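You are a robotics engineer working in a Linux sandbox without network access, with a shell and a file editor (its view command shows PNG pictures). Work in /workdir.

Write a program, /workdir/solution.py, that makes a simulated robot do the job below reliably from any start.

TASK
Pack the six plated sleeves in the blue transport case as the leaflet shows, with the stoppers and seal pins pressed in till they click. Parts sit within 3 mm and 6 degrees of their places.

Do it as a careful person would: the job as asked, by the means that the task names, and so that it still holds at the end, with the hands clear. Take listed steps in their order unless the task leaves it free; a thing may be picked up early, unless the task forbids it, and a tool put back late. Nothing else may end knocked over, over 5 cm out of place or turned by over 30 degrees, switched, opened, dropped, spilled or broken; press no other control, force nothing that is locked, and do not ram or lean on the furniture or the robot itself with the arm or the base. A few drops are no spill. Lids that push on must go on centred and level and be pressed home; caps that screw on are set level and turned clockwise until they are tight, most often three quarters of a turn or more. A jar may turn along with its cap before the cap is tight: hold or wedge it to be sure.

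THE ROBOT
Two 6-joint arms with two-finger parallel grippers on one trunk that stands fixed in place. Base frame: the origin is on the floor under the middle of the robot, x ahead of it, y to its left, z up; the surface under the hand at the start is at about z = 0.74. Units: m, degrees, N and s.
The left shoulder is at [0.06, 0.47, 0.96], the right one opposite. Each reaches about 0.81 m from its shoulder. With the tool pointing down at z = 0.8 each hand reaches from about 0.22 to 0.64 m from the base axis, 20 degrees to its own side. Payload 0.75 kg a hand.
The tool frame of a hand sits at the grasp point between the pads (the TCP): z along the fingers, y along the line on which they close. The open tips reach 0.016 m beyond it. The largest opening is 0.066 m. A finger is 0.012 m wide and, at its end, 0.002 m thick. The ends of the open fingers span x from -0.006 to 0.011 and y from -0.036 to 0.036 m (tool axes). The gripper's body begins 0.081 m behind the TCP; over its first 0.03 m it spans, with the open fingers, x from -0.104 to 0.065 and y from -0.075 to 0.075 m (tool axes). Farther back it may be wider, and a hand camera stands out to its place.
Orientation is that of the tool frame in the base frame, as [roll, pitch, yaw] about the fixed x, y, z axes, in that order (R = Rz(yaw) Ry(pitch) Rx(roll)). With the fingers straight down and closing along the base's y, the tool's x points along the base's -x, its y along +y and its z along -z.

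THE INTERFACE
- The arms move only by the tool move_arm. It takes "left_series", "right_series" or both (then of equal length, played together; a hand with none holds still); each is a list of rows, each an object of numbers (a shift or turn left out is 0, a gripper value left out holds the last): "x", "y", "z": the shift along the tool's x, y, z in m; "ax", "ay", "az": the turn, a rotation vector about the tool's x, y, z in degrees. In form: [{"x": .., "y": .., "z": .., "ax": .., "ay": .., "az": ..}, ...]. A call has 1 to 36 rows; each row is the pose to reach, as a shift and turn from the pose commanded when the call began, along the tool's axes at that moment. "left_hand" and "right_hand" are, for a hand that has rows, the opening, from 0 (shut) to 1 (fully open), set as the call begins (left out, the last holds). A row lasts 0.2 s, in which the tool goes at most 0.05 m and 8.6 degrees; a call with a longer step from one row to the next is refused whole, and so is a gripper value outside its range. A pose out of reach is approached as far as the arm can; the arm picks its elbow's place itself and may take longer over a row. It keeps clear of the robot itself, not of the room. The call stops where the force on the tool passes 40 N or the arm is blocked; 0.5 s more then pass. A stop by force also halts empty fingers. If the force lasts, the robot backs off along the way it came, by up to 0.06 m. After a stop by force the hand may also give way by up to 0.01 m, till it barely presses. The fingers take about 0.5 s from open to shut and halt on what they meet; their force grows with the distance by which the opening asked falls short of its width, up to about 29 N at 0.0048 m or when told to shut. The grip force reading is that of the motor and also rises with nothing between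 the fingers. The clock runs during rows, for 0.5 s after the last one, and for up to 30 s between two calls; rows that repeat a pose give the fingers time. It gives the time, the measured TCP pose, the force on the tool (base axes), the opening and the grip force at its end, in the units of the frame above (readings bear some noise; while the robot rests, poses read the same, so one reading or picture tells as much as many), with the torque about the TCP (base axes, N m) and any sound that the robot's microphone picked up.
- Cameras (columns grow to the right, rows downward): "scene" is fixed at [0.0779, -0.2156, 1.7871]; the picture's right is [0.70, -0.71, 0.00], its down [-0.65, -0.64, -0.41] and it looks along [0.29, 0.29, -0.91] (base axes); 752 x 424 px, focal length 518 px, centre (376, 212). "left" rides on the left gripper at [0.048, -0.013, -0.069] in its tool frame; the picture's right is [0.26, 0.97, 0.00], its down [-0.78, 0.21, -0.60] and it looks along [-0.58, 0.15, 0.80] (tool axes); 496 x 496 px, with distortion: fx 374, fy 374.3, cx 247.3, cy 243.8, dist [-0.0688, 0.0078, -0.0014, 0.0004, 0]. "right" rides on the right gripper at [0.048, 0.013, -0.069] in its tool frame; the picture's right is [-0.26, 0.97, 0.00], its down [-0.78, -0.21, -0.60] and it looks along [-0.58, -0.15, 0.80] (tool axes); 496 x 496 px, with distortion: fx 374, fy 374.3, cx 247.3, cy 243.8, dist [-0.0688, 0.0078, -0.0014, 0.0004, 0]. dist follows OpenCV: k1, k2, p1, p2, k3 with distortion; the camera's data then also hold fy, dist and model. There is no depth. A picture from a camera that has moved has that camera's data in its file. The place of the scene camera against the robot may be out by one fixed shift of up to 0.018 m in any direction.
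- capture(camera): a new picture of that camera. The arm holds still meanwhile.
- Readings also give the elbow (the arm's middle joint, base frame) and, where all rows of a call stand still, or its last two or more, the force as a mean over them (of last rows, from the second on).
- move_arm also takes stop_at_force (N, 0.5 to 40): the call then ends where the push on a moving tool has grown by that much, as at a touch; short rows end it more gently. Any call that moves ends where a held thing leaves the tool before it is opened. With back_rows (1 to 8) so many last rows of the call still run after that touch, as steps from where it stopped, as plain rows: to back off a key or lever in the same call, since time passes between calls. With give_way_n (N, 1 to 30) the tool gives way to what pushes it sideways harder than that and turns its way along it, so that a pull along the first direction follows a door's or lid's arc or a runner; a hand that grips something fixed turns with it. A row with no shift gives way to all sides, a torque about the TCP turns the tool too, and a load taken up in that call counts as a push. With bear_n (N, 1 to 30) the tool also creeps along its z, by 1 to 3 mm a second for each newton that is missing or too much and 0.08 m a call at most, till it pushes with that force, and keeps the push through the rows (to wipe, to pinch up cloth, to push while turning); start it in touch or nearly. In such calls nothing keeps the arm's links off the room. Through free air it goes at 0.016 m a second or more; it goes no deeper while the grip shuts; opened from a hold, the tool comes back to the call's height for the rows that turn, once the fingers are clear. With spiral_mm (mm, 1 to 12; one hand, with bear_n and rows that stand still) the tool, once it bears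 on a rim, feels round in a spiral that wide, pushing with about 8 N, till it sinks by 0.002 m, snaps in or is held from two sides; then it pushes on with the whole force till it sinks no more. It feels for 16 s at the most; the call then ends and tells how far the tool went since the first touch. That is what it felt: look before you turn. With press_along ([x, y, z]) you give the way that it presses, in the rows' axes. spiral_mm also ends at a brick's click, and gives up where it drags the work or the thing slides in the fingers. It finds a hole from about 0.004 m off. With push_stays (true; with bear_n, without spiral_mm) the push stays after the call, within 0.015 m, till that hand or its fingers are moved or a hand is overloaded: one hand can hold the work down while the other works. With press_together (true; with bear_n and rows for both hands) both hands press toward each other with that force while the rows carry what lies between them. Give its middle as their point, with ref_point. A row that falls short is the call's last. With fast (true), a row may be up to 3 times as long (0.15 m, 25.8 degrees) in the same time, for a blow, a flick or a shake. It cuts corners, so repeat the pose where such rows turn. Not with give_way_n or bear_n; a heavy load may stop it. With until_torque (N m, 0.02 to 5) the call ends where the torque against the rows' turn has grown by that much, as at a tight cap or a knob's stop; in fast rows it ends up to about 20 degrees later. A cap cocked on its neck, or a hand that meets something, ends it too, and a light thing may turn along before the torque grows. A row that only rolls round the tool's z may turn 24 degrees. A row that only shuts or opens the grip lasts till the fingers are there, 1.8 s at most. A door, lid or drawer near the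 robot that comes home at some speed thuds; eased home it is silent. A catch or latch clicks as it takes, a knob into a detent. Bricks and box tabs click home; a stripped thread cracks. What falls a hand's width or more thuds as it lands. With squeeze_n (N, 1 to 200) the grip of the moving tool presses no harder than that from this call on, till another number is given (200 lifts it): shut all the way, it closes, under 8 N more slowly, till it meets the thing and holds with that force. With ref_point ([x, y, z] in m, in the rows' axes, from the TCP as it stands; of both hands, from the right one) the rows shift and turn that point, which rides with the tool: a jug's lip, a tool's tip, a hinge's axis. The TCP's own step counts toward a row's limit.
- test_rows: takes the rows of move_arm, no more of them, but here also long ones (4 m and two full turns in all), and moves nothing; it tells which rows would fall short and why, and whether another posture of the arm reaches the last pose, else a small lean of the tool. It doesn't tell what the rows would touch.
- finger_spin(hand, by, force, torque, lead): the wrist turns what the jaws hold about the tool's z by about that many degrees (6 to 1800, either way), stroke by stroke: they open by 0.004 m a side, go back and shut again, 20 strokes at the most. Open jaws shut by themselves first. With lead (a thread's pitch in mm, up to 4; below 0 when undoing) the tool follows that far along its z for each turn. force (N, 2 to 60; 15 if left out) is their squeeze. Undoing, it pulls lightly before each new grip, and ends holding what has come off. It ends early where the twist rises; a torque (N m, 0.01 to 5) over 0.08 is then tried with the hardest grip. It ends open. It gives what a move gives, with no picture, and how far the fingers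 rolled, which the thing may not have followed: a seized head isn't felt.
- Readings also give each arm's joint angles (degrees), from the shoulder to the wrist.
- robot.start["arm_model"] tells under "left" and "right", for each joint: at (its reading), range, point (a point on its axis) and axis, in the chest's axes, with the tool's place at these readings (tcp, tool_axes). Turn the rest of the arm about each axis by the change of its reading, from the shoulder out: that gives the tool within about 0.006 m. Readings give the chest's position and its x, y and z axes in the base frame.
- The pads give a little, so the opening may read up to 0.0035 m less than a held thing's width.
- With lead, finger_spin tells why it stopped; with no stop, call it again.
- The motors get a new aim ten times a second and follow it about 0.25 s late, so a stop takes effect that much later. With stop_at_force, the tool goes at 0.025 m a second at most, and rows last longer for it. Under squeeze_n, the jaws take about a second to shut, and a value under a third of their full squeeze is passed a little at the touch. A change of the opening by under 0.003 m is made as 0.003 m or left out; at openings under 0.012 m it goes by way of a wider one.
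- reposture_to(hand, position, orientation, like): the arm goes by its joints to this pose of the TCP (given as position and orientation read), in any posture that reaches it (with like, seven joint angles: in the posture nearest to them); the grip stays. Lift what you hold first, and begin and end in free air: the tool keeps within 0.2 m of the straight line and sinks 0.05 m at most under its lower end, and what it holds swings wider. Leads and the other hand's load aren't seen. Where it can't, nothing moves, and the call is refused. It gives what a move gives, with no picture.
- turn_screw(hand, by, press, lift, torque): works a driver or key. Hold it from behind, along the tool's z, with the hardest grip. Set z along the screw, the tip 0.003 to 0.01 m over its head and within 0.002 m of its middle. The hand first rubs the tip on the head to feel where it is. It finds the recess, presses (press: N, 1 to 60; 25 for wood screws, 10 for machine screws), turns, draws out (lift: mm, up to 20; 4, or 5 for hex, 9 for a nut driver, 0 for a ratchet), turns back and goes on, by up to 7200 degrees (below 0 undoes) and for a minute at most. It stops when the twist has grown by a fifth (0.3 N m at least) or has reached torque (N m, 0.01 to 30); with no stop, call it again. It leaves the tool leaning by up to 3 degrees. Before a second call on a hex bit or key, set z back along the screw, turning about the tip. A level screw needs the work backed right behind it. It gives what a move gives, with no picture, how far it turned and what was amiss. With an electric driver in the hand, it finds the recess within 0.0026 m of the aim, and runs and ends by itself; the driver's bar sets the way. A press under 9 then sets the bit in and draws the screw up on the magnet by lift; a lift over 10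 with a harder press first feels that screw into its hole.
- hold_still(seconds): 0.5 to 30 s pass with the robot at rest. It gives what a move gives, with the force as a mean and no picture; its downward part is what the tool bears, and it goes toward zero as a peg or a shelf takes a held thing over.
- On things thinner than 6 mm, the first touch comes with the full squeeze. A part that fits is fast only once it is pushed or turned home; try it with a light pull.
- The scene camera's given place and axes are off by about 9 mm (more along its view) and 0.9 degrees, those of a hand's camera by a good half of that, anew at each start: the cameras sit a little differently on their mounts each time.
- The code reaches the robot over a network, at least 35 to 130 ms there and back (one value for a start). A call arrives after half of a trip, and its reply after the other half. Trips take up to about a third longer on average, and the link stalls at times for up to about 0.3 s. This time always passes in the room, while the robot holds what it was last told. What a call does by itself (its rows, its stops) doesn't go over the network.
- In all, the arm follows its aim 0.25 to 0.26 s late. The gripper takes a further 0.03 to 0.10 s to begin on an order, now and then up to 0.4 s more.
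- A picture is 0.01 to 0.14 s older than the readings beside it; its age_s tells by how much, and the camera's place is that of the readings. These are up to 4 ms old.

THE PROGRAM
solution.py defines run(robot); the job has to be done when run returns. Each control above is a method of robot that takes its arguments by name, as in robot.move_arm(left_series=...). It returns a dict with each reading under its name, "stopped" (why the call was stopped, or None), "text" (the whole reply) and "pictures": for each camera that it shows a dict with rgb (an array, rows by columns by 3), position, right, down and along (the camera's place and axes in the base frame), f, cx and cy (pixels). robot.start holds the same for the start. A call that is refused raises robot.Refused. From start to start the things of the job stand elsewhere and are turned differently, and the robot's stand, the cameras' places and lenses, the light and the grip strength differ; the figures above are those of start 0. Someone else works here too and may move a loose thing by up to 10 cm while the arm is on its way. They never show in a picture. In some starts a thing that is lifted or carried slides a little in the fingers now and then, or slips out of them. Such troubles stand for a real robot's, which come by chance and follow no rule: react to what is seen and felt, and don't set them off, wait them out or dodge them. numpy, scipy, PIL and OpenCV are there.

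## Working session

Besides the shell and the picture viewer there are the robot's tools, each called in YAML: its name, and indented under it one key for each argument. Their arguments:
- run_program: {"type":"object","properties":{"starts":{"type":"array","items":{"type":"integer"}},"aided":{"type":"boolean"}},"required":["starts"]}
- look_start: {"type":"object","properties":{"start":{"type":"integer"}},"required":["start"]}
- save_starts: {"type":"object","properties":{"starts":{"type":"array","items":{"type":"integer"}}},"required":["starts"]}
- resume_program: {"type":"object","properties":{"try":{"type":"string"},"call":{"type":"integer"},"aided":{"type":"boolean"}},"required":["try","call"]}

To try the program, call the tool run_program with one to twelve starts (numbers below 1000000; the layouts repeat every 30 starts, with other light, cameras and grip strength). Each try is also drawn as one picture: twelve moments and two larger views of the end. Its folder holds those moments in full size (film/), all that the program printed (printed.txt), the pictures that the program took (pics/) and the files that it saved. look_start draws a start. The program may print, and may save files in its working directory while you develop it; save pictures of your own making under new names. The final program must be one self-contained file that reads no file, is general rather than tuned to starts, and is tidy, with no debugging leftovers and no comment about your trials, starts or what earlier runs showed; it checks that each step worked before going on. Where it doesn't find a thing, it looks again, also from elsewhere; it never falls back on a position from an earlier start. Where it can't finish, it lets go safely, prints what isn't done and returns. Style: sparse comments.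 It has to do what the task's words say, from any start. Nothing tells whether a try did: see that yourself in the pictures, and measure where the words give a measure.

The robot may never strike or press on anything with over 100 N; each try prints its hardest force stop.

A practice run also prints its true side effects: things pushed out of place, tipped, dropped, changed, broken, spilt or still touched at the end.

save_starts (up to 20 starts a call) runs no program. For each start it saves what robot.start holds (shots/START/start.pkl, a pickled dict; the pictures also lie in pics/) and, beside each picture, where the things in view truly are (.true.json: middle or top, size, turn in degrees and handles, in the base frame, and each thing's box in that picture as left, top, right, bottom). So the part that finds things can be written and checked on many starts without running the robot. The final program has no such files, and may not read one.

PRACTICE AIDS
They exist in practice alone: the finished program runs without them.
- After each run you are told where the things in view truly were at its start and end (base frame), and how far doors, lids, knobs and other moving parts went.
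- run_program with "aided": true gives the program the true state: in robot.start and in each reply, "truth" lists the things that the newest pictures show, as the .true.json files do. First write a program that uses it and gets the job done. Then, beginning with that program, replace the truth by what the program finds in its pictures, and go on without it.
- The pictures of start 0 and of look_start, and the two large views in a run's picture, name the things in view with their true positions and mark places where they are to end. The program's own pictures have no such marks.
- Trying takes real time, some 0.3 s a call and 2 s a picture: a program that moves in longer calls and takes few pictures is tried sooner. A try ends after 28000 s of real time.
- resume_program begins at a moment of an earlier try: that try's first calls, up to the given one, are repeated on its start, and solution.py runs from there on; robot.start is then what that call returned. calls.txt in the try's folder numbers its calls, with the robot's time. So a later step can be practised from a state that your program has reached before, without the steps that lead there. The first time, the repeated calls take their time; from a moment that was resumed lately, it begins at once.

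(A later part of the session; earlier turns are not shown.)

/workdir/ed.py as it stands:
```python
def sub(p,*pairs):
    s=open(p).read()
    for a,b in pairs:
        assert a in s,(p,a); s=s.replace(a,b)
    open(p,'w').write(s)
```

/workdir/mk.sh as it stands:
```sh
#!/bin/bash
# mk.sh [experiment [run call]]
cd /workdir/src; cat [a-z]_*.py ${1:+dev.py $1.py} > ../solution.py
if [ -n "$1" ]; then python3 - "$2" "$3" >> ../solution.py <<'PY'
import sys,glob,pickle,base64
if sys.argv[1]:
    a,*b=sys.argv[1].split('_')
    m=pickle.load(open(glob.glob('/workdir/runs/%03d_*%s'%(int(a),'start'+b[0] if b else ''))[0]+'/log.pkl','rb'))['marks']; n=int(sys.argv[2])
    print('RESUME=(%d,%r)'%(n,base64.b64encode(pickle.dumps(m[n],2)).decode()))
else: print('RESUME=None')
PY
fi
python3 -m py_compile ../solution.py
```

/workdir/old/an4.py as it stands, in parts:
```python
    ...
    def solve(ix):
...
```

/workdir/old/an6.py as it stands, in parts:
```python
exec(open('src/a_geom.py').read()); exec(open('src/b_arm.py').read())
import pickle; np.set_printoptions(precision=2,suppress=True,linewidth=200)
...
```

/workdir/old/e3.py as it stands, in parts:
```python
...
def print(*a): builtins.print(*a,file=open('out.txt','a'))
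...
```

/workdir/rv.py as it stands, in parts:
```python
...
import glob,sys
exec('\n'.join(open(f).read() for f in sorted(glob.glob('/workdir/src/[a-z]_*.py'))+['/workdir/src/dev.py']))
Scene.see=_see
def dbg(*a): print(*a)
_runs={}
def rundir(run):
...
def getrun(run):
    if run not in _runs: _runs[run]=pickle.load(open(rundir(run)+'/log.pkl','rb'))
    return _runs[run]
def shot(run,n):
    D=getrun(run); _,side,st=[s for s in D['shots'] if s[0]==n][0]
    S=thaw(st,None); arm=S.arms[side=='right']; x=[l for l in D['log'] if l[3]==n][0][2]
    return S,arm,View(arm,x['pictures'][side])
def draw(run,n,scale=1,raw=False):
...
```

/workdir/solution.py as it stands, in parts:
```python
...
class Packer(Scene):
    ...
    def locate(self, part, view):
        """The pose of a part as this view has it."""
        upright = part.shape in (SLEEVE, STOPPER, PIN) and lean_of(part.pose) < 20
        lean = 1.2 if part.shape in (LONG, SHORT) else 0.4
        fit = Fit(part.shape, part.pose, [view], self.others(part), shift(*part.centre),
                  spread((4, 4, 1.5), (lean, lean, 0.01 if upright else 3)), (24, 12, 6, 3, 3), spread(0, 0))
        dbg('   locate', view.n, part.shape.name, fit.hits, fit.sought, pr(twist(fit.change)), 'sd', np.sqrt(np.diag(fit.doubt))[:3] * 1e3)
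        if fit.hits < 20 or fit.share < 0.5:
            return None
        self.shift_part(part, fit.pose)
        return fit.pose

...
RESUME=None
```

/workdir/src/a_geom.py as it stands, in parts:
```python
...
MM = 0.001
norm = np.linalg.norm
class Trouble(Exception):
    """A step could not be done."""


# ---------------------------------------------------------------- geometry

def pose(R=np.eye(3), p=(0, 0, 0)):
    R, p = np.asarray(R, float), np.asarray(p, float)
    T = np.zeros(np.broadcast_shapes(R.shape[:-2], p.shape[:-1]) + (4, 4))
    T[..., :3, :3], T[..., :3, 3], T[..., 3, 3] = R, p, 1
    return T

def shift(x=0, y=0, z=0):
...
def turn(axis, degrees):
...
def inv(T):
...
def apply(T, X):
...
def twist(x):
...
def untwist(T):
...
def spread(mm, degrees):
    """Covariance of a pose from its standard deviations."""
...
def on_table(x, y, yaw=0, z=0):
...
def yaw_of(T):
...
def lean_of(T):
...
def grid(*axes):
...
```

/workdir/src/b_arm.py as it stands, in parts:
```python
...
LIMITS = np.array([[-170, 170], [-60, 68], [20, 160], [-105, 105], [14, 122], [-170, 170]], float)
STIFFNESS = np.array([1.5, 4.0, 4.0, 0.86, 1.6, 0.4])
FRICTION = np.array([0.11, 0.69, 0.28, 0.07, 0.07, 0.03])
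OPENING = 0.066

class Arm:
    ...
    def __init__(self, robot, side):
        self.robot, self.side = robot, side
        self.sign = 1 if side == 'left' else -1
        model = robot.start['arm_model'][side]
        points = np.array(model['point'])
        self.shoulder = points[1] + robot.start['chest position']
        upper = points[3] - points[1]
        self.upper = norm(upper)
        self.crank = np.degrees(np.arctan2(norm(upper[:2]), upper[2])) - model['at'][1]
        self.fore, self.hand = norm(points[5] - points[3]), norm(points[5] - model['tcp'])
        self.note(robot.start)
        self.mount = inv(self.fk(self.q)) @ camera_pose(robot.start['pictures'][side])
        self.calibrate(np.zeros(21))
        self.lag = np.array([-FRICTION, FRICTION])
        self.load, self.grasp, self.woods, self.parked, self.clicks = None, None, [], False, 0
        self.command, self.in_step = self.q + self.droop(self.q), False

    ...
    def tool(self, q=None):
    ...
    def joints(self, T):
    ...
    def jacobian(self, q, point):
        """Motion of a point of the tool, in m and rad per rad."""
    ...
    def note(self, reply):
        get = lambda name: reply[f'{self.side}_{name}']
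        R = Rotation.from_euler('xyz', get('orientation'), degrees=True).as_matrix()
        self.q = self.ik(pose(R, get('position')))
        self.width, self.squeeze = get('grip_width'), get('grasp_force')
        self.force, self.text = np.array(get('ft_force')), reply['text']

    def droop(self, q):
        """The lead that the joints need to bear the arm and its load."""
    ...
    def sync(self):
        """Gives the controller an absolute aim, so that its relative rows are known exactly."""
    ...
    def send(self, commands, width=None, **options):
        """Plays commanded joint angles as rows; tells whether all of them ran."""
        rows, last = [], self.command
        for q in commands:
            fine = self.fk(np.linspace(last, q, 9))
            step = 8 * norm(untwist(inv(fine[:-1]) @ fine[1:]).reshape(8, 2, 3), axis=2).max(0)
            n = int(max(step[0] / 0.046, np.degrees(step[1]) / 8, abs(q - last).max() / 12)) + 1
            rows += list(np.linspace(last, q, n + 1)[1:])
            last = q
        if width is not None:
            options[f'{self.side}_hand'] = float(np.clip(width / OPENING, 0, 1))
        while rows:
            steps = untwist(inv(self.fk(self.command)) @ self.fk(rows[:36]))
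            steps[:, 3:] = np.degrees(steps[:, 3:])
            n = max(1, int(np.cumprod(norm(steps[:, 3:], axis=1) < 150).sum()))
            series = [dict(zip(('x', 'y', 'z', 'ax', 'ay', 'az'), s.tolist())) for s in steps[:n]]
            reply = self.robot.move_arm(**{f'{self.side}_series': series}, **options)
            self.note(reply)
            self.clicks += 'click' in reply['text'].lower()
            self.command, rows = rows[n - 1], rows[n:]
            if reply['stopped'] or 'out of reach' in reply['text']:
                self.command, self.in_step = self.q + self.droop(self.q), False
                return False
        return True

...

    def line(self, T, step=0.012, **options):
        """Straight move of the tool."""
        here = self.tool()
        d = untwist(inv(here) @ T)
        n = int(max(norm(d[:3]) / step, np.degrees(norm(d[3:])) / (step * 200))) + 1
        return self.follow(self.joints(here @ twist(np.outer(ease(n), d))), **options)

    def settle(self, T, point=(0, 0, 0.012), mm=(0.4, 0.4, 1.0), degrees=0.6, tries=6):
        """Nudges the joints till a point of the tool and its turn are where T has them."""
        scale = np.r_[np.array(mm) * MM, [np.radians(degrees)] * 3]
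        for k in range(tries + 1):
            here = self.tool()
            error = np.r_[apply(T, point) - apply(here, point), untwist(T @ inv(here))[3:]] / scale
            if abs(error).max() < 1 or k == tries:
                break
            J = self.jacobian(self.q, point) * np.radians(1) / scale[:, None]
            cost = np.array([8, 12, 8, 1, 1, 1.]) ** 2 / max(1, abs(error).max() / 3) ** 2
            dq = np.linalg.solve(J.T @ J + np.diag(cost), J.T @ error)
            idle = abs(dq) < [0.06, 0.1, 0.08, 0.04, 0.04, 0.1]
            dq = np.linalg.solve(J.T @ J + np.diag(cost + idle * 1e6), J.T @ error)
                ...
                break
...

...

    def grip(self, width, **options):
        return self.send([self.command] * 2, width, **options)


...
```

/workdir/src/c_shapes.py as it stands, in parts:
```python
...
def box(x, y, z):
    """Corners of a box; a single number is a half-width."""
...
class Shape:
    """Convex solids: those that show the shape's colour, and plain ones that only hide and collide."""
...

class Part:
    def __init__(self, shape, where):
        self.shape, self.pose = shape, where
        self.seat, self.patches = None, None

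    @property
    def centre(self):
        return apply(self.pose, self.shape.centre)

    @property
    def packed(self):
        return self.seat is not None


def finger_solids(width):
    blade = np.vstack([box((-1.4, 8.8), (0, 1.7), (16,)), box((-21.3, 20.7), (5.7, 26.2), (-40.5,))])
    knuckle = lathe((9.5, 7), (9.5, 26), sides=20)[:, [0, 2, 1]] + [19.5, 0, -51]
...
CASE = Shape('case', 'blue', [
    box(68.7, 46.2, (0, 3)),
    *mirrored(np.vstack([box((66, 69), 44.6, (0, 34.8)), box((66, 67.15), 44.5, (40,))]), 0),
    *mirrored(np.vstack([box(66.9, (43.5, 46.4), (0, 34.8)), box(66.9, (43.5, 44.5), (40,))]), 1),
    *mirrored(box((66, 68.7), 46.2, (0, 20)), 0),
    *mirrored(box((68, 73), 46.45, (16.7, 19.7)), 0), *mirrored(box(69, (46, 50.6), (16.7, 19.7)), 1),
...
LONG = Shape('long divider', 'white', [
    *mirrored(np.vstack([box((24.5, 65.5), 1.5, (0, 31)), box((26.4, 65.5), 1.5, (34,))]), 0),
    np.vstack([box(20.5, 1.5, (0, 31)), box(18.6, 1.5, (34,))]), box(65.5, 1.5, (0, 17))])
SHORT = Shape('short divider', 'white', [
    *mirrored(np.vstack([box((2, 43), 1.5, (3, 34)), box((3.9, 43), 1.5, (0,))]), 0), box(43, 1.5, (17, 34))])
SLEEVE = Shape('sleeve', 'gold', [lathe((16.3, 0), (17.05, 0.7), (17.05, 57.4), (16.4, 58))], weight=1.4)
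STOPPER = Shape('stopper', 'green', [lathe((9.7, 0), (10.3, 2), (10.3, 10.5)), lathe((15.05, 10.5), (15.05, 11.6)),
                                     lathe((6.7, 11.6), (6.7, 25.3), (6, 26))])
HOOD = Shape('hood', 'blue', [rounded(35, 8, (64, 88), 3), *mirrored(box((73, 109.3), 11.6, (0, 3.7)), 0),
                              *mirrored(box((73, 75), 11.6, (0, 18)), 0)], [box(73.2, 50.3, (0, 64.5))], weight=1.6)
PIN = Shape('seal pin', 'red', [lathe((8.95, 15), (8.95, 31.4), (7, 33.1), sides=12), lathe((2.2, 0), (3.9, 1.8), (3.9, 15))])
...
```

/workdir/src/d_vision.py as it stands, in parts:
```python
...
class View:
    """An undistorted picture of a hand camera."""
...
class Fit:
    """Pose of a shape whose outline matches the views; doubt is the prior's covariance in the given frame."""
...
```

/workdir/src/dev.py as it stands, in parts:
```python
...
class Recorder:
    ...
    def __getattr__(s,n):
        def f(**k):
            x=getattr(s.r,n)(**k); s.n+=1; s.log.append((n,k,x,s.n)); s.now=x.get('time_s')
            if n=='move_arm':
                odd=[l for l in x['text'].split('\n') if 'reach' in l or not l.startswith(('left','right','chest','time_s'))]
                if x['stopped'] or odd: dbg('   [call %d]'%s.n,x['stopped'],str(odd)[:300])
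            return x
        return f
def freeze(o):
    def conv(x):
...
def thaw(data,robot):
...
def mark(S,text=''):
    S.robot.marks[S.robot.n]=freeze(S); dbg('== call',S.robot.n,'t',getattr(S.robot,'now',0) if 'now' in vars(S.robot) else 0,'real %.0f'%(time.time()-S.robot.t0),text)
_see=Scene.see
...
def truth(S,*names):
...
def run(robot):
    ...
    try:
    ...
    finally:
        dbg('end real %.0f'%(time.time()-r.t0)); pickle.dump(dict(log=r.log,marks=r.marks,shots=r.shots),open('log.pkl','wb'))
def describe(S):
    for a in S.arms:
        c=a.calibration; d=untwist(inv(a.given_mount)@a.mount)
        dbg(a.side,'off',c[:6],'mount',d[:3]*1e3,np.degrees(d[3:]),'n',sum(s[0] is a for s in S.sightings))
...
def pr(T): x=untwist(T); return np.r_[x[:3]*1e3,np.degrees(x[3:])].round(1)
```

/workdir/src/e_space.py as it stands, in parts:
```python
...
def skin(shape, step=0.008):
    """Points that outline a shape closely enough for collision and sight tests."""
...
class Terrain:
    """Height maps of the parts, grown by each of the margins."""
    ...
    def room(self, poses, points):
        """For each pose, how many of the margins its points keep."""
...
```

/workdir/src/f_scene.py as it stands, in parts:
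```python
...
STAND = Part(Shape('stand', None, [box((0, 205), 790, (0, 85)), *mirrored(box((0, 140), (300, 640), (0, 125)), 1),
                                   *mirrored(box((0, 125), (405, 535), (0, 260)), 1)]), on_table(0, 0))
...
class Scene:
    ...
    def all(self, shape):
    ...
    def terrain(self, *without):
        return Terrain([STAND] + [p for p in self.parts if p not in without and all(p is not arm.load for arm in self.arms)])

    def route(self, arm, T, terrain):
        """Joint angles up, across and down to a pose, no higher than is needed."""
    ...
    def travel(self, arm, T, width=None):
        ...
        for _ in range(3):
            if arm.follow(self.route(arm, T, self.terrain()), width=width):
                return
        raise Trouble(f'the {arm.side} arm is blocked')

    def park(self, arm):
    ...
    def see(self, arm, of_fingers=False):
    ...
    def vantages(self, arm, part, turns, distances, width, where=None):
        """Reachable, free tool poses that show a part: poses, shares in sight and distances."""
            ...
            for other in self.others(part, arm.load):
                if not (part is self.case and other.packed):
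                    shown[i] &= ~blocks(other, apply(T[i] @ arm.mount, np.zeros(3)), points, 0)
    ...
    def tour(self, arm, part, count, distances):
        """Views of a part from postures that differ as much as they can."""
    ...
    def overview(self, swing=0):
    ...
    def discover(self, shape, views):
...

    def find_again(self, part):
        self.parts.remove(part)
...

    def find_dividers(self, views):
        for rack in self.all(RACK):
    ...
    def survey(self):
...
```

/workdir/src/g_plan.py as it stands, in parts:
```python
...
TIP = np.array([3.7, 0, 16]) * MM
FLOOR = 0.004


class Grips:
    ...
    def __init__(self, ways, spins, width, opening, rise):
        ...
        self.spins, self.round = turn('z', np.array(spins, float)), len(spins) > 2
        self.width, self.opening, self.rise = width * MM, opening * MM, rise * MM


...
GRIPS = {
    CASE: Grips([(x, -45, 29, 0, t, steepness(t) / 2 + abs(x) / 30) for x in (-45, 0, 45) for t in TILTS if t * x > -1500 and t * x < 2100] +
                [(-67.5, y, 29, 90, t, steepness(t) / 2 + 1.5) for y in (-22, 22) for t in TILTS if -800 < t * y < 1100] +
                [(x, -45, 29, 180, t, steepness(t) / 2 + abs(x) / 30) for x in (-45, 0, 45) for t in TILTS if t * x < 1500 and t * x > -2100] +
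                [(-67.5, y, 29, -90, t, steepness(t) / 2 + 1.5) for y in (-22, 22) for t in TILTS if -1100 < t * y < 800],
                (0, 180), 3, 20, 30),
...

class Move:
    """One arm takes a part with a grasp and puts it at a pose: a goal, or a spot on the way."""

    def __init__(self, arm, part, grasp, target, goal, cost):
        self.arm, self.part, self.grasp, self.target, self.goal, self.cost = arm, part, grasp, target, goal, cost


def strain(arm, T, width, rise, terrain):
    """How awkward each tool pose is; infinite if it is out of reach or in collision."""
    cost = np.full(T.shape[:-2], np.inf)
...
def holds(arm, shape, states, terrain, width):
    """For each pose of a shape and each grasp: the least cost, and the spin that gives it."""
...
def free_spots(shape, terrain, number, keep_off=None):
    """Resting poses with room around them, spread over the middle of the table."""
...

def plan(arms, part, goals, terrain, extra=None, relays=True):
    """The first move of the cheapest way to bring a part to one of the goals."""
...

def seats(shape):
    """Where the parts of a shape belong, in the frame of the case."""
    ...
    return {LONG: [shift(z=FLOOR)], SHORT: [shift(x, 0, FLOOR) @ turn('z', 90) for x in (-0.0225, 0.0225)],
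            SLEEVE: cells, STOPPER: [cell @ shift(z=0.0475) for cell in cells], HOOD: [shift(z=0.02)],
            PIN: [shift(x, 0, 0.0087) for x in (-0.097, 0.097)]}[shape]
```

```bash
cd /workdir; python3 - <<'E'
from ed import sub
sub('src/a_geom.py',('''    """A step could not be done."""
''','''    """A step could not be done."""


class Lost(Trouble):
    """A part is not where it was thought to be."""

    def __init__(self, part):
        super().__init__(f'lost sight of the {part.shape.name}')
        self.part = part
'''))
sub('src/c_shapes.py',('''class Part:
    def __init__(self, shape, where):
        self.shape, self.pose = shape, where
        self.seat, self.patches = None, None

''','''class Part:
    """A thing at a place: on its own in the base frame, or packed and then in the frame of its holder."""

    def __init__(self, shape, place, holder=None):
        self.shape, self.place, self.holder = shape, place, holder
        self.patches, self.failures = None, 0

    @property
    def pose(self):
        return self.holder.pose @ self.place if self.holder else self.place

    @pose.setter
    def pose(self, where):
        self.place = inv(self.holder.pose) @ where if self.holder else where

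'''),('''
    @property
    def packed(self):
        return self.seat is not None
''',''))
s=open('src/b_arm.py').read()
a=s.index("            self.clicks += 'click'"); b=s.index("    def line(")
s=s[:a]+'''            self.snaps += 'snap' in reply['text']
            self.command, rows = rows[n - 1], rows[n:]
            short = reply['stopped'] or 'out of reach' in reply['text']
            if short:
                self.command, self.in_step = self.q if reply['stopped'] else self.q + self.droop(self.q), False
            if self.load and (self.width < SHUT or 'left the tool' in reply['text']):
                part, self.load = self.load, None
                part.pose = self.tool() @ self.grasp
                raise Lost(part)
            if short:
                return False
        return True

    def follow(self, path, learn=True, wiggle=True, **options):
        """Runs through joint angles, leading each joint by its friction lag."""
        before, last, lead = self.q, self.q, self.command - self.q - self.droop(self.q)
        commands, way = [], np.zeros(6)
        for q in path:
            moves = abs(q - last) > 0.03
            way = np.where(moves, np.sign(q - last), way)
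            lead = np.where(moves, np.where(way > 0, self.lag[1], self.lag[0]), lead)
            last = np.where(moves, q, last)
            commands.append(last + lead + self.droop(last))
        # A slight roll before the end makes the controller take even the smallest step.
        done = self.send(commands[:-1] + [commands[-1] + [0, 0, 0, 0, 0, 1.2 * wiggle]] + commands[-1:] * 2, **options)
        if done and learn:
            miss = np.where(way != 0, last - self.q, 0)
            slid = (way * (self.q - before) > 0.08) | (abs(last - before) > 1) | (way * miss > 0)
            self.lag += np.clip(miss * slid, -0.5, 0.5) * np.where([way < 0, way > 0], 0.4, 0.15)
        return done

'''+s[b:]
a=s.index("    def settle("); b=s.index("    def grip(")
s=s[:a]+'''    def settle(self, T, point, mm=(0.45, 0.45, 1.2), degrees=0.8, tries=10):
        """Nudges the joints till a point of the tool and its turn are where T has them."""
        scale = np.r_[np.array(mm) * MM, np.radians(np.broadcast_to(degrees, 3))]
        for k in range(tries):
            here = self.tool()
            error = np.r_[apply(T, point) - apply(here, point), untwist(T @ inv(here))[3:]] / scale
            if abs(error).max() < 1 + 0.12 * k:
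                break
            J = self.jacobian(self.q, point) * np.radians(1) / scale[:, None]
            cost = np.array([8, 12, 8, 1, 1, 1.]) ** 2 / max(1, abs(error).max() / 2) ** 2
            dq = np.linalg.solve(J.T @ J + np.diag(cost), J.T @ error)
            idle = abs(dq) < [0.05, 0.08, 0.06, 0.04, 0.04, 0.1]
            dq = np.linalg.solve(J.T @ J + np.diag(cost + idle * 1e6), J.T @ error)
            if not self.follow([self.q + dq]):
                break
        dbg('    settle', k, error * scale * [1e3, 1e3, 1e3, 57, 57, 57])

    def height(self, T, point):
        return (apply(self.tool(), point) - apply(T, point))[2]

    def lower(self, T, point, step=0.004):
        """Comes down on a pose by short steps, so that any touch is light; gives the height left."""
        left, stalls = self.height(T, point), 0
        while left > MM and stalls < 2:
            wanted = min(step, left)
            self.follow([self.joints(shift(z=left - wanted) @ T)], learn=False, wiggle=False)
            left, before = self.height(T, point), left
            stalls = stalls + 1 if before - left < 0.25 * wanted else 0
            dbg('    lower', (apply(self.tool(), point) - apply(T, point)) * 1e3, 'Fz', self.force[2])
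        return left

    def press(self, point):
        """Pushes a point of the tool straight down, harder step by step, till something snaps."""
        start, snaps, trim = self.tool(), self.snaps, np.zeros(6)
        for force in np.arange(4, 36, 3):
            moved = apply(self.tool(), point) - apply(start, point)
            if self.snaps > snaps or norm(moved[:2]) > 0.004 or moved[2] < -0.009:
                break
            wanted = self.joints(shift(z=moved[2]) @ start)
            trim += 0.7 * (wanted - self.q)
            load = -force * self.jacobian(self.q, point)[2] / STIFFNESS
            lead = self.droop(self.q) + self.lag.mean(0) + np.clip(load * 4, -1, 1) * (self.lag[1] - self.lag[0]) / 2
            if not self.send([np.clip(wanted + lead + load + trim, *LIMITS.T)] * 2):
                break
        dbg('    press', force, (apply(self.tool(), point) - apply(start, point)) * 1e3, 'F', self.force, self.snaps - snaps)
        self.send(np.linspace(self.command, self.q + self.droop(self.q) + self.lag.mean(0), 5)[1:])
        return self.snaps > snaps

'''+s[b:]
s=s.replace("OPENING = 0.066","OPENING, SHUT = 0.066, 0.0008")
s=s.replace("        self.load, self.grasp, self.woods, self.parked, self.clicks = None, None, [], False, 0\n","        self.load, self.grasp, self.choice = None, None, None\n        self.woods, self.parked, self.snaps = [], False, 0\n")
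s=s.replace("        self.width, self.squeeze = get('grip_width'), get('grasp_force')\n        self.force, self.text = np.array(get('ft_force')), reply['text']\n","        self.width, self.force = get('grip_width'), np.array(get('ft_force'))\n")
open('src/b_arm.py','w').write(s)
sub('src/f_scene.py',("""        return Terrain([STAND] + [p for p in self.parts if p not in without and all(p is not arm.load for arm in self.arms)])
""","""        gone = [*without, *(arm.load for arm in self.arms if arm.load)]
        return Terrain([STAND] + [part for part in self.parts if part not in gone and part.holder not in gone])
"""),("if not (part is self.case and other.packed):","if other.holder is not part:"),
("""            if arm.follow(self.route(arm, T, self.terrain()), width=width):
                return
""","""            if arm.follow(self.route(arm, T, self.terrain()), learn=arm.in_step, width=width):
                return arm.in_step or arm.sync()
"""))
s=open('src/f_scene.py').read()
a=s.index("    def find_again("); b=s.index("    def find_dividers(")
s=s[:a]+s[b:]
open('src/f_scene.py','w').write(s)
s=open('src/g_plan.py').read()
a=s.index("class Move:"); b=s.index("def strain(")
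s=s[:a]+'''class Move:
    """One arm takes a part with a grasp and puts it at a pose: a goal, or a spot on the way."""

    def __init__(self, arm, part, choice, target, goal, cost):
        self.arm, self.part, self.choice, self.target, self.goal, self.cost = arm, part, choice, target, goal, cost
        self.grasp = GRIPS[part.shape].spins[choice[1]] @ GRIPS[part.shape].poses[choice[0]]


'''+s[b:]
a=s.index("def plan("); b=s.index("def seats(")
s=s[:a]+'''def plan(arms, part, goals, terrain, relays=True):
    """The first move of the cheapest way to bring a part to one of the goals."""
    shape, grips = part.shape, GRIPS[part.shape]
    arms = [arm for arm in arms if arm.load in (None, part)]
    chance, best = np.random.default_rng(part.failures), None
    for number in (0, 60) if relays and shape not in DIVIDERS else (0,):
        states = [part.pose, *goals, *(free_spots(shape, terrain, number) if number else [])]
        ends = slice(1, len(goals) + 1)
        tables = [holds(arm, shape, states, terrain, grips.opening) for arm in arms]
        for arm, (cost, spin) in zip(arms, tables):
            cost[ends], spin[ends] = holds(arm, shape, goals, terrain, grips.loose)
            cost += chance.uniform(0, 0.4 * min(part.failures, 4), cost.shape)
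            if any(other.load for other in arms):
                cost[0] = np.inf
            if arm.load:
                cost[0, arm.choice[0]], spin[0] = 0, arm.choice[1]
        queue, done = [(0, 0, ())], set()
        while queue:
            total, i, first = heapq.heappop(queue)
            if 0 < i <= len(goals):
                a, g, j = first
                taken, put = tables[a][1][[0, j], g]
                best = Move(arms[a], part, (g, taken), states[j] @ grips.spins[put] @ inv(grips.spins[taken]),
                            j - 1 if j <= len(goals) else None, total)
                break
            if i in done:
                continue
            done.add(i)
            for a, (cost, _) in enumerate(tables):
                legs = cost[i] + cost + grips.cost + CARRY
                for j in np.flatnonzero(np.isfinite(legs.min(1))):
                    heapq.heappush(queue, (total + legs[j].min(), j, first or (a, legs[j].argmin(), j)))
        if best and best.cost < 2 * CARRY + 1:
            break
    return best


'''+s[b:]
s=s.replace("FLOOR = 0.004\n","FLOOR, PLUGGED = 0.004, 0.048\nCARRY = 3.5\nDIVIDERS = LONG, SHORT\nORDER = LONG, SHORT, SLEEVE, STOPPER, HOOD, PIN\n").replace("shift(z=0.0475)","shift(z=PLUGGED)")
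s=s.replace("        self.width, self.opening, self.rise = width * MM, opening * MM, rise * MM\n","        self.width, self.loose, self.opening, self.rise = np.array([width, width + 10, opening, rise]) * MM\n")
open('src/g_plan.py','w').write(s)
E
cat > src/h_work.py <<'E'


# ---------------------------------------------------------------- handling parts

IN_HAND = spread((1.5, 0.4, 1.5), (1.5, 4, 1.5))
ENTRY = {SLEEVE: 0.036, STOPPER: 0.0105, HOOD: 0.058, PIN: 0.015}


def slid(part, where):
    """The pose of a part with the place and heading of a measured pose."""
    moved = where @ inv(part.pose)
    return shift(*apply(moved, part.centre)[:2]) @ turn('z', yaw_of(moved)) @ shift(*-part.centre[:2]) @ part.pose


class Handler(Scene):
    """Takes parts up and puts them down, by sight."""

    def measure(self, part, view, where=None, mm=4):
        where = part.pose if where is None else where
        spun = 0.01 if GRIPS[part.shape].round and lean_of(where) < 20 else 3
        lean = 1.2 if part.shape in DIVIDERS else 0.4
        others = [other for other in self.others(part) if other.holder is not part or other.shape is not LONG]
        fit = Fit(part.shape, where, [view], others, shift(*apply(where, part.shape.centre)),
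                  spread((mm, mm, 1.5), (lean, lean, spun)), (24, 12, 6, 3, 3)[mm < 4:], spread(0, 0))
        dbg('   measure', view.n, part.shape.name, fit.hits, fit.sought, pr(twist(fit.change)), 'sd', np.sqrt(np.diag(fit.doubt))[:3] * 1e3)
        return fit

    def locate(self, part, view):
        """The pose of a part as this view has it, so that the arm's errors there cancel."""
        if view is None:
            return part.pose
        fit = self.measure(part, view)
        if fit.sought > 24 and fit.share < 0.35:
            raise Lost(part)
        if fit.hits < 20 or fit.share < 0.5:
            return part.pose
        part.pose = slid(part, fit.pose)
        return fit.pose

    def check_grasp(self, arm, view):
        part, frame = arm.load, arm.tool() @ shift(*TIP)
        same, near, far = (Fit(part.shape, part.pose, [view], self.others(part), frame, IN_HAND * scale, reaches, spread(0, 0))
                           for scale, reaches in ((0.05, (4, 3)), (1, (16, 8, 4, 3)), (9, (40, 24, 12, 6, 3))))
        best = same
        for fit in (near, far):
            if fit.hits - 0.3 * fit.sought > best.hits - 0.3 * best.sought + 0.08 * best.sought + 2:
                best = fit
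        dbg('   in hand', view.n, part.shape.name, [(f.hits, f.sought) for f in (same, near, far)], pr(twist(best.change)), 'w', arm.width)
        if best.hits > 20:
            arm.grasp, part.pose = inv(arm.tool()) @ best.pose, best.pose

    def look_at(self, arm, part, near, width=None):
        """Goes to where a part shows well, with the hand turned much as at a given pose."""
        tilt, azimuth = grid((0, -12, -24, 12), (0, -20, 20))
        turns = turn('z', azimuth) @ near @ turn('y', -tilt)
        T, shares, d = self.vantages(arm, part, turns, 0.13 + part.shape.radius * np.array([0.6, 1.2]), width or arm.width)
        if not len(T):
            return None
        away = np.degrees(norm(untwist(inv(T) @ near)[:, 3:], axis=1))
        self.travel(arm, T[np.argmax(shares - d - away / 150)], width)
        return self.see(arm)

    def take(self, move):
        arm, part, grips = move.arm, move.part, GRIPS[move.part.shape]
        self.locate(part, self.look_at(arm, part, part.pose @ move.grasp, grips.opening))
        above = apply(part.pose, part.shape.corners)[:, 2].max() - apply(part.pose @ move.grasp, TIP)[2] + 0.016
        self.travel(arm, shift(z=above) @ part.pose @ move.grasp, grips.opening)
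        T = self.locate(part, self.see(arm)) @ move.grasp
        arm.settle(shift(z=above - 0.007) @ T, TIP, (1.2, 1.2, 2.5), 1.2, 4)
        arm.line(shift(z=0.001) @ T, 0.006)
        if arm.height(T, TIP) > 0.007:
            raise Lost(part)
        arm.settle(T, TIP, (0.8, 0.8, 1), 1, 5)
        arm.grip(0)
        dbg('   gripped', arm.width, pr(inv(T @ shift(*TIP)) @ arm.tool() @ shift(*TIP)), 'q', arm.q)
        if abs(arm.width - grips.width) > 0.004 or arm.width < SHUT:
            arm.grip(grips.opening)
            raise Lost(part)
        # The pads centre the part between them and square it up; the rest of the offset stays.
        offset = untwist(shift(*-TIP) @ inv(arm.tool()) @ T @ shift(*TIP)) * [1, 0, 1, 0, 1, 0]
        arm.grasp = shift(*TIP) @ twist(offset) @ shift(*-TIP) @ inv(move.grasp)
        arm.load, arm.choice, part.holder = part, move.choice, None
        arm.line(shift(z=0.03) @ arm.tool(), 0.006)
        self.check_grasp(arm, self.see(arm))

    def line_up(self, move, offset, by_sight=True):
        """Holds the load at an offset from its target; gives the target as this arm sees it."""
        arm, target = move.arm, move.target
        seat, planned = inv(self.case.pose) @ target, target @ move.grasp
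        self.travel(arm, target @ offset @ inv(arm.grasp))
        for _ in range(3):
            view = self.see(arm)
            self.check_grasp(arm, view)
            if by_sight:
                target = self.locate(self.case, view) @ seat
            if GRIPS[move.part.shape].round:
                target = target @ turn('z', yaw_of(inv(target) @ planned @ arm.grasp))
            off = untwist(inv(target @ offset) @ arm.load.pose)
            dbg('   off', pr(twist(off)))
            if norm(off[:2]) < 0.003 and norm(off[3:]) < 0.04:
                break
            self.hold_at(arm, target @ offset, tries=3)
        return target

    @staticmethod
    def hold_at(arm, where, **options):
        arm.settle(where @ inv(arm.grasp), arm.grasp[:3, 3], **options)

    @staticmethod
    def bring(arm, where, **options):
        arm.line(where @ inv(arm.grasp), 0.005, **options)
        dbg('    bring', pr(inv(where) @ arm.tool() @ arm.grasp), 'Fz', arm.force[2])

    @staticmethod
    def lower(arm, where):
        return arm.lower(where @ inv(arm.grasp), arm.grasp[:3, 3])

    @staticmethod
    def release(arm, holder=None):
        part, arm.load = arm.load, None
        part.holder = holder
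        part.pose = arm.tool() @ arm.grasp
        arm.grip(GRIPS[part.shape].loose)
        arm.line(shift(z=0.035) @ arm.tool(), 0.006, learn=False)

    def set_down(self, move):
        arm = move.arm
        target = self.line_up(move, inv(move.target) @ shift(z=0.016) @ move.target, by_sight=False)
        self.bring(arm, shift(z=0.005) @ target)
        self.hold_at(arm, shift(z=0.004) @ target, mm=(1.5, 1.5, 2), degrees=1.2, tries=4)
        if self.lower(arm, target) > 0.006:
            raise Trouble(f'something lies under the {move.part.shape.name}')
        self.release(arm)
        move.part.pose = target

    def slot_in(self, move):
        """A divider goes in with one corner first, which then feels for the wall."""
        arm, half = move.arm, move.part.shape.corners[:, 0].max()
        side = -np.sign((move.target @ inv(arm.grasp) @ arm.mount - move.target)[:3, 3] @ move.target[:3, 0])

        def leaning(inward, z, rise=0.007):
            return shift(side * (half - inward), 0, z) @ turn('y', side * np.degrees(rise / 2 / half)) @ shift(-side * half)

        target = self.line_up(move, leaning(0.0025, 0.048))
        self.hold_at(arm, target @ leaning(0.0025, 0.04), degrees=0.6)
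        self.bring(arm, target @ leaning(0.0025, 0.0335), wiggle=False)
        self.bring(arm, target @ leaning(-0.0015, 0.033), learn=False, wiggle=False)
        self.bring(arm, target @ leaning(-0.002, 0.031, 0), learn=False, wiggle=False)
        if self.lower(arm, target @ leaning(-0.0015, -0.001, 0)) > 0.004:
            raise Trouble(f'the {move.part.shape.name} does not slide in')

    def stand_in(self, move):
        arm = move.arm
        target = self.line_up(move, shift(z=ENTRY[SLEEVE] + 0.013))
        self.hold_at(arm, shift(z=ENTRY[SLEEVE] + 0.005) @ target, mm=(0.8, 0.8, 2))
        if self.lower(arm, shift(z=ENTRY[SLEEVE] - 0.006) @ target) > 0.003:
            raise Trouble('the sleeve does not enter its cell')
        self.bring(arm, shift(z=0.005) @ target)
        if arm.height(target @ inv(arm.grasp), arm.grasp[:3, 3]) > 0.011:
            raise Trouble('something lies in the cell')
        self.hold_at(arm, shift(z=0.002) @ target)

    def press_in(self, move):
        arm, shape = move.arm, move.part.shape
        target = self.line_up(move, shift(z=ENTRY[shape] + 0.013))
        self.hold_at(arm, shift(z=ENTRY[shape] + 0.003) @ target)
        if self.lower(arm, shift(z=0.002) @ target) > ENTRY[shape] - 0.0075:
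            raise Trouble(f'the {shape.name} does not enter its hole')
        if not arm.press(arm.grasp[:3, 3]):
            raise Trouble(f'the {shape.name} does not click')
        if shape is STOPPER:
            self.centre(arm)

    def centre(self, arm):
        """Lifts a sleeve a little by its stopper and sets it in the middle of its cell."""
        view = self.see(arm)
        self.check_grasp(arm, view)
        case, held = self.locate(self.case, view), arm.load.pose
        seat = min((case @ seat for seat in seats(STOPPER)), key=lambda seat: norm((seat - held)[:3, 3]))
        dbg('   centre', (held - seat)[:3, 3] * 1e3)
        if norm((held - seat)[:2, 3]) > 0.0009:
            target = shift(*seat[:2, 3], held[2, 3]) @ turn('z', yaw_of(held))
            self.bring(arm, shift(z=0.004) @ target, learn=False)
            self.hold_at(arm, shift(z=0.002) @ target)

    def cover(self, move):
        arm = move.arm
        target = self.line_up(move, shift(z=ENTRY[HOOD] + 0.013), by_sight=False)
        self.hold_at(arm, shift(z=ENTRY[HOOD] + 0.004) @ target, mm=(1, 1, 2))
        if self.lower(arm, shift(z=0.027) @ target) < 0.004:
            self.see(arm)
            self.hold_at(arm, shift(z=0.025) @ target, degrees=(0.6, 0.6, 0.35))
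            if self.lower(arm, shift(z=-0.001) @ target) < 0.005:
                return
        raise Trouble('the hood does not slide on')
E
cat > src/i_job.py <<'E'


# ---------------------------------------------------------------- the job

class Packer(Handler):
    def packed(self, shape):
        return [part for part in self.all(shape) if part.holder]

    def loose(self, shape):
        return [part for part in self.all(shape) if not part.holder]

    def open_seats(self, shape):
        places = [part.place for part in self.packed(shape)]
        wanted = [shift(z=PLUGGED) @ part.place for part in self.packed(SLEEVE)] if shape is STOPPER else seats(shape)
        return [seat for seat in wanted if all(norm((seat - place)[:2, 3]) > 0.015 for place in places)]

    def seek(self, shape, point):
        """Looks for a part near a point, then all over the table."""
        area = Part(Shape('area', None, [box(100, 100, (0, 30))]), on_table(*point[:2]))
        arm = min(self.arms, key=lambda arm: norm(arm.shoulder - point))
        known = len(self.all(shape))
        for swing in (None, 0, 30):
            self.discover(shape, list(self.tour(arm, area, 3, (0.28, 0.33))) if swing is None else self.overview(swing))
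            if len(self.all(shape)) > known:
                dbg('   found', shape.name, self.parts[-1].centre, 'moved', (self.parts[-1].centre - point) * 1e3, lean_of(self.parts[-1].pose))
                return
        raise SystemError(f'the {shape.name} is nowhere to be seen')

    def workload(self, where, without=()):
        """How awkward the rest of the job is with the case at a pose."""
        case = Part(CASE, where)
        inside, total = [case], 0
        for k, shape in enumerate(ORDER):
            around = [part for part in self.others(self.case, *without, *(arm.load for arm in self.arms))
                      if not part.holder and part.shape not in ORDER[:k + 1]]
            terrain, grips = Terrain([STAND] + around + inside), GRIPS[shape]
            goals = [where @ seat for seat in seats(shape)]
            if len(self.packed(shape)) < len(goals):
                costs = np.array([holds(arm, shape, goals, terrain, grips.loose)[0] + grips.cost for arm in self.arms])
                if shape in DIVIDERS:
                    picks = np.array([holds(arm, shape, [part.pose for part in self.loose(shape)], terrain, grips.opening)[0]
                                      for arm in self.arms]).max(1, keepdims=True)
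                    costs += picks if np.isfinite(picks).any() else 0
                total += costs.min((0, 2)).max() * (2 if shape in (STOPPER, PIN) else 1)
            if total == np.inf:
                break
            inside += [Part(shape, goal) for goal in goals]
        return total

    def better_place(self):
        """A pose of the case that is worth the move, and the small parts that are in its way."""
        best, limit = None, self.workload(self.case.pose) - 1.5 * CARRY
        dbg('  workload', limit + 1.5 * CARRY)
        if limit < 6:
            return None
        x, y, yaw = grid(np.arange(0.4, 0.55, 0.015), np.arange(-0.18, 0.19, 0.02), range(30, 151, 15))
        T, points = on_table(x, y, yaw, 0.002), skin(CASE)
        small = [part for shape in (SLEEVE, STOPPER, PIN) for part in self.loose(shape)]
        keep = self.terrain(self.case, *small).room(T, points) > 2
        T, x, y, yaw = T[keep], x[keep], y[keep], yaw[keep]
        keep = np.isfinite([holds(arm, CASE, T, Terrain([]), 0.02)[0].min(1) for arm in self.arms]).any(0)
        T, x, y, yaw = T[keep], x[keep], y[keep], yaw[keep]
        hit = np.array([Terrain([part]).room(T, points) < 3 for part in small]).T
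        rank = 1.3 * CARRY * hit.sum(1) + ((x - 0.4) / 0.06) ** 2 + (y / 0.12) ** 2 + ((yaw - 90) / 50) ** 2
        for i in np.argsort(rank)[:40]:
            blocking, where = [part for part, h in zip(small, hit[i]) if h], shift(z=-0.002) @ T[i]
            cost = 1.3 * CARRY * len(blocking) + (y[i] / 0.12) ** 2
            if cost + 5 < limit:
                cost += self.workload(where, blocking)
                if cost < limit and plan(self.arms, self.case, [where], self.terrain(self.case, *blocking)):
                    best, limit = (where, blocking), cost
        dbg('  better', best and (best[0][:2, 3], yaw_of(best[0]), [p.shape.name for p in best[1]]), limit)
        return best

    def carry(self, part, goals):
        """Brings a part to one of some spots on the table."""
        while True:
            move = plan(self.arms, part, goals, self.terrain(part))
            if move is None:
                raise Trouble(f'no way to move the {part.shape.name}')
            if not move.arm.load:
                self.take(move)
                continue
            self.set_down(move)
            if move.goal is not None:
                return

    def make_room(self):
        found = self.better_place()
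        if found:
            where, blocking = found
            zone = Terrain([Part(Shape('zone', None, [box(135, 75, (0, 50))]), where)])
            for part in blocking:
                self.carry(part, free_spots(part.shape, self.terrain(part), 40, zone))
            self.carry(self.case, [where])
            arm = next(arm for arm in self.arms if not arm.parked)
            self.locate(self.case, self.look_at(arm, self.case, arm.tool()))

    def inspect(self, part, view):
        """Measures where a part has come to sit in the case."""
        case = self.locate(self.case, view)
        part.place = shift(*part.place[:2, 3], seats(part.shape)[0][2, 3]) @ turn('z', yaw_of(part.place))
        fit = self.measure(part, view, case @ part.place)
        if fit.sought > 24 and fit.share < 0.35:
            raise Lost(part)
        if fit.hits > 20 and fit.share > 0.5:
            seen = inv(case) @ fit.pose
            dbg('   SEAT', pr(seen))
            part.place = shift(*seen[:2, 3], part.place[2, 3]) @ turn('z', yaw_of(seen))
        for sleeve in self.packed(SLEEVE) if part.shape is STOPPER else ():
            if norm((sleeve.place - part.place)[:2, 3]) < 0.015:
                sleeve.place = shift(z=-PLUGGED) @ part.place

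    def advance(self, shape):
        """Takes up the next part of a shape, or puts the one in hand where it goes."""
        goals = [self.case.pose @ seat for seat in self.open_seats(shape)]
        held = [arm.load for arm in self.arms if arm.load]
        moves = [plan(self.arms, part, goals, self.terrain(part)) for part in held or self.loose(shape)]
        move = min((move for move in moves if move), key=lambda move: move.cost, default=None)
        if move is None:
            raise SystemError(f'no way to pack the {shape.name}')
        dbg('  ', move.arm.side, move.part.centre, 'goal', move.goal, 'cost %.1f' % move.cost, 'grasp', pr(move.grasp @ shift(*TIP))[:3], 'tilt %.0f' % (180 - lean_of(move.grasp)))
        try:
            if not held:
                if shape is HOOD and move.goal is not None:
                    self.travel(move.arm, shift(z=ENTRY[HOOD]) @ move.target @ move.grasp, OPENING)
                    self.locate(self.case, self.see(move.arm))
                self.take(move)
            elif move.goal is None:
                self.set_down(move)
            else:
                {LONG: self.slot_in, SHORT: self.slot_in, SLEEVE: self.stand_in, STOPPER: self.press_in,
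                 HOOD: self.cover, PIN: self.press_in}[shape](move)
                self.release(move.arm, self.case)
                self.inspect(move.part, self.see(move.arm))
                truth(self, shape.name)
        except Trouble:
            move.part.failures += 1
            raise

    def recover(self, trouble):
        dbg('TROUBLE', self.robot.n, trouble)
        for arm in self.arms:
            if not arm.parked:
                if not arm.load:
                    arm.grip(max(arm.width, 0.013))
                arm.line(shift(z=0.04) @ arm.tool(), 0.006, learn=False)
        if isinstance(trouble, Lost):
            part = trouble.part
            self.parts.remove(part)
            mark(self, 'lost')
            self.seek(part.shape, part.centre)
            if part is self.case:
                part.pose = self.parts.pop().pose
                self.parts.append(part)

    def pack(self):
        troubles, room_made = [], False
        while True:
            shape = next((shape for shape in ORDER if len(self.packed(shape)) < len(seats(shape))), None)
            if shape is None:
                return
            mark(self, shape.name)
            try:
                if troubles:
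                    self.recover(troubles.pop())
                elif not room_made and not self.packed(LONG):
                    self.make_room()
                    room_made = True
                else:
                    self.advance(shape)
            except Trouble as trouble:
                troubles.append(trouble)
                self.case.failures += 1
                if self.case.failures > 8:
                    raise SystemError('too many troubles')
E
cat > src/e10.py <<'E'
def main(S):
    if not RESUME: S.survey(); describe(S)
    S.pack()
    for a in S.arms: S.park(a)
    mark(S,'end')
E
python3 - <<'E'
from ed import sub
sub('src/dev.py',("odd=[l for l in x['text'].split('\\n') if 'reach' in l or not l.startswith(('left','right','chest','time_s'))]","odd=[l for l in x['text'].split('\\n') if 'reach' in l or not l.startswith(('left','right','chest','time_s','stop'))]"),
("c=a.calibration; d=untwist(inv(a.given_mount)@a.mount)","c=a.calibration; d=untwist(a.mount)"),
("getattr(S.robot,'now',0) if 'now' in vars(S.robot) else 0","vars(S.robot).get('now')"),("s.now=x.get('time_s')","s.now=x.get('time_s') or vars(s).get('now')"),
("def freeze(o):","def small(log):\n    for n,k,x,i in log:\n        for p in (x.get('pictures') or {}).values(): p['rgb']=cv2.imencode('.jpg',p['rgb'],[1,97,cv2.IMWRITE_JPEG_SAMPLING_FACTOR,cv2.IMWRITE_JPEG_SAMPLING_FACTOR_444])[1]\n    return log\ndef freeze(o):"),("dict(log=r.log,","dict(log=small(r.log),"))
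sub('rv.py',("    if run not in _runs: _runs[run]=pickle.load(open(rundir(run)+'/log.pkl','rb'))\n","    if run not in _runs:\n        _runs.clear(); _runs[run]=pickle.load(open(rundir(run)+'/log.pkl','rb'))\n"),("    return S,arm,View(arm,x['pictures'][side])","    p=dict(x['pictures'][side])\n    if p['rgb'].ndim<3: p['rgb']=cv2.imdecode(p['rgb'],1)\n    v=View(arm,p); v.n=n; return S,arm,v"))
E
df -h /workdir | tail -1; du -sh runs/018_start0 runs/018_start0/*; ./mk.sh e10
```

```text
/dev/vda        252G  2.6G   79G   4% /
255M	runs/018_start0
```

```bash
cd /workdir; python3 - <<'E'
from ed import sub
sub('src/h_work.py',("        others = [other for other in self.others(part) if other.holder is not part or other.shape is not LONG]\n",""),("[view], others, shift","[view], self.others(part), shift"))
E
./mk.sh e10; cat > t16.py <<'E'
from rv import *
import time
# old-format state -> new
def load(run,n):
    S=thaw(getrun(run)['marks'][n],None)
    for p in S.parts:
        d=vars(p)
        if 'pose' in d: d['place']=d.pop('pose'); d['holder']=None; d['failures']=0
    for a in S.arms: a.choice=None
    return S
for run in('18_0','18_8'):
    S=load(run,min(getrun(run)['marks'])); t=time.time(); print(S.case.pose[:2,3],yaw_of(S.case.pose)); S.better_place(); print(time.time()-t)
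    m=plan(S.arms,S.all(LONG)[0],[S.case.pose@seats(LONG)[0]],S.terrain(S.all(LONG)[0])); print(m and m.cost)
E
python3 t16.py
```

```text
[0.47 0.05] 88.17468777823336
  workload 12.903331385956605
  better None 7.653331385956605
23.282023191452026
6.848603167127218
[ 0.46 -0.03] 103.77629343463005
  workload inf
  better (array([0.4 , 0.08]), np.float64(135.0), []) 8.87347315969582
18.906757593154907
5.904995707753372
```

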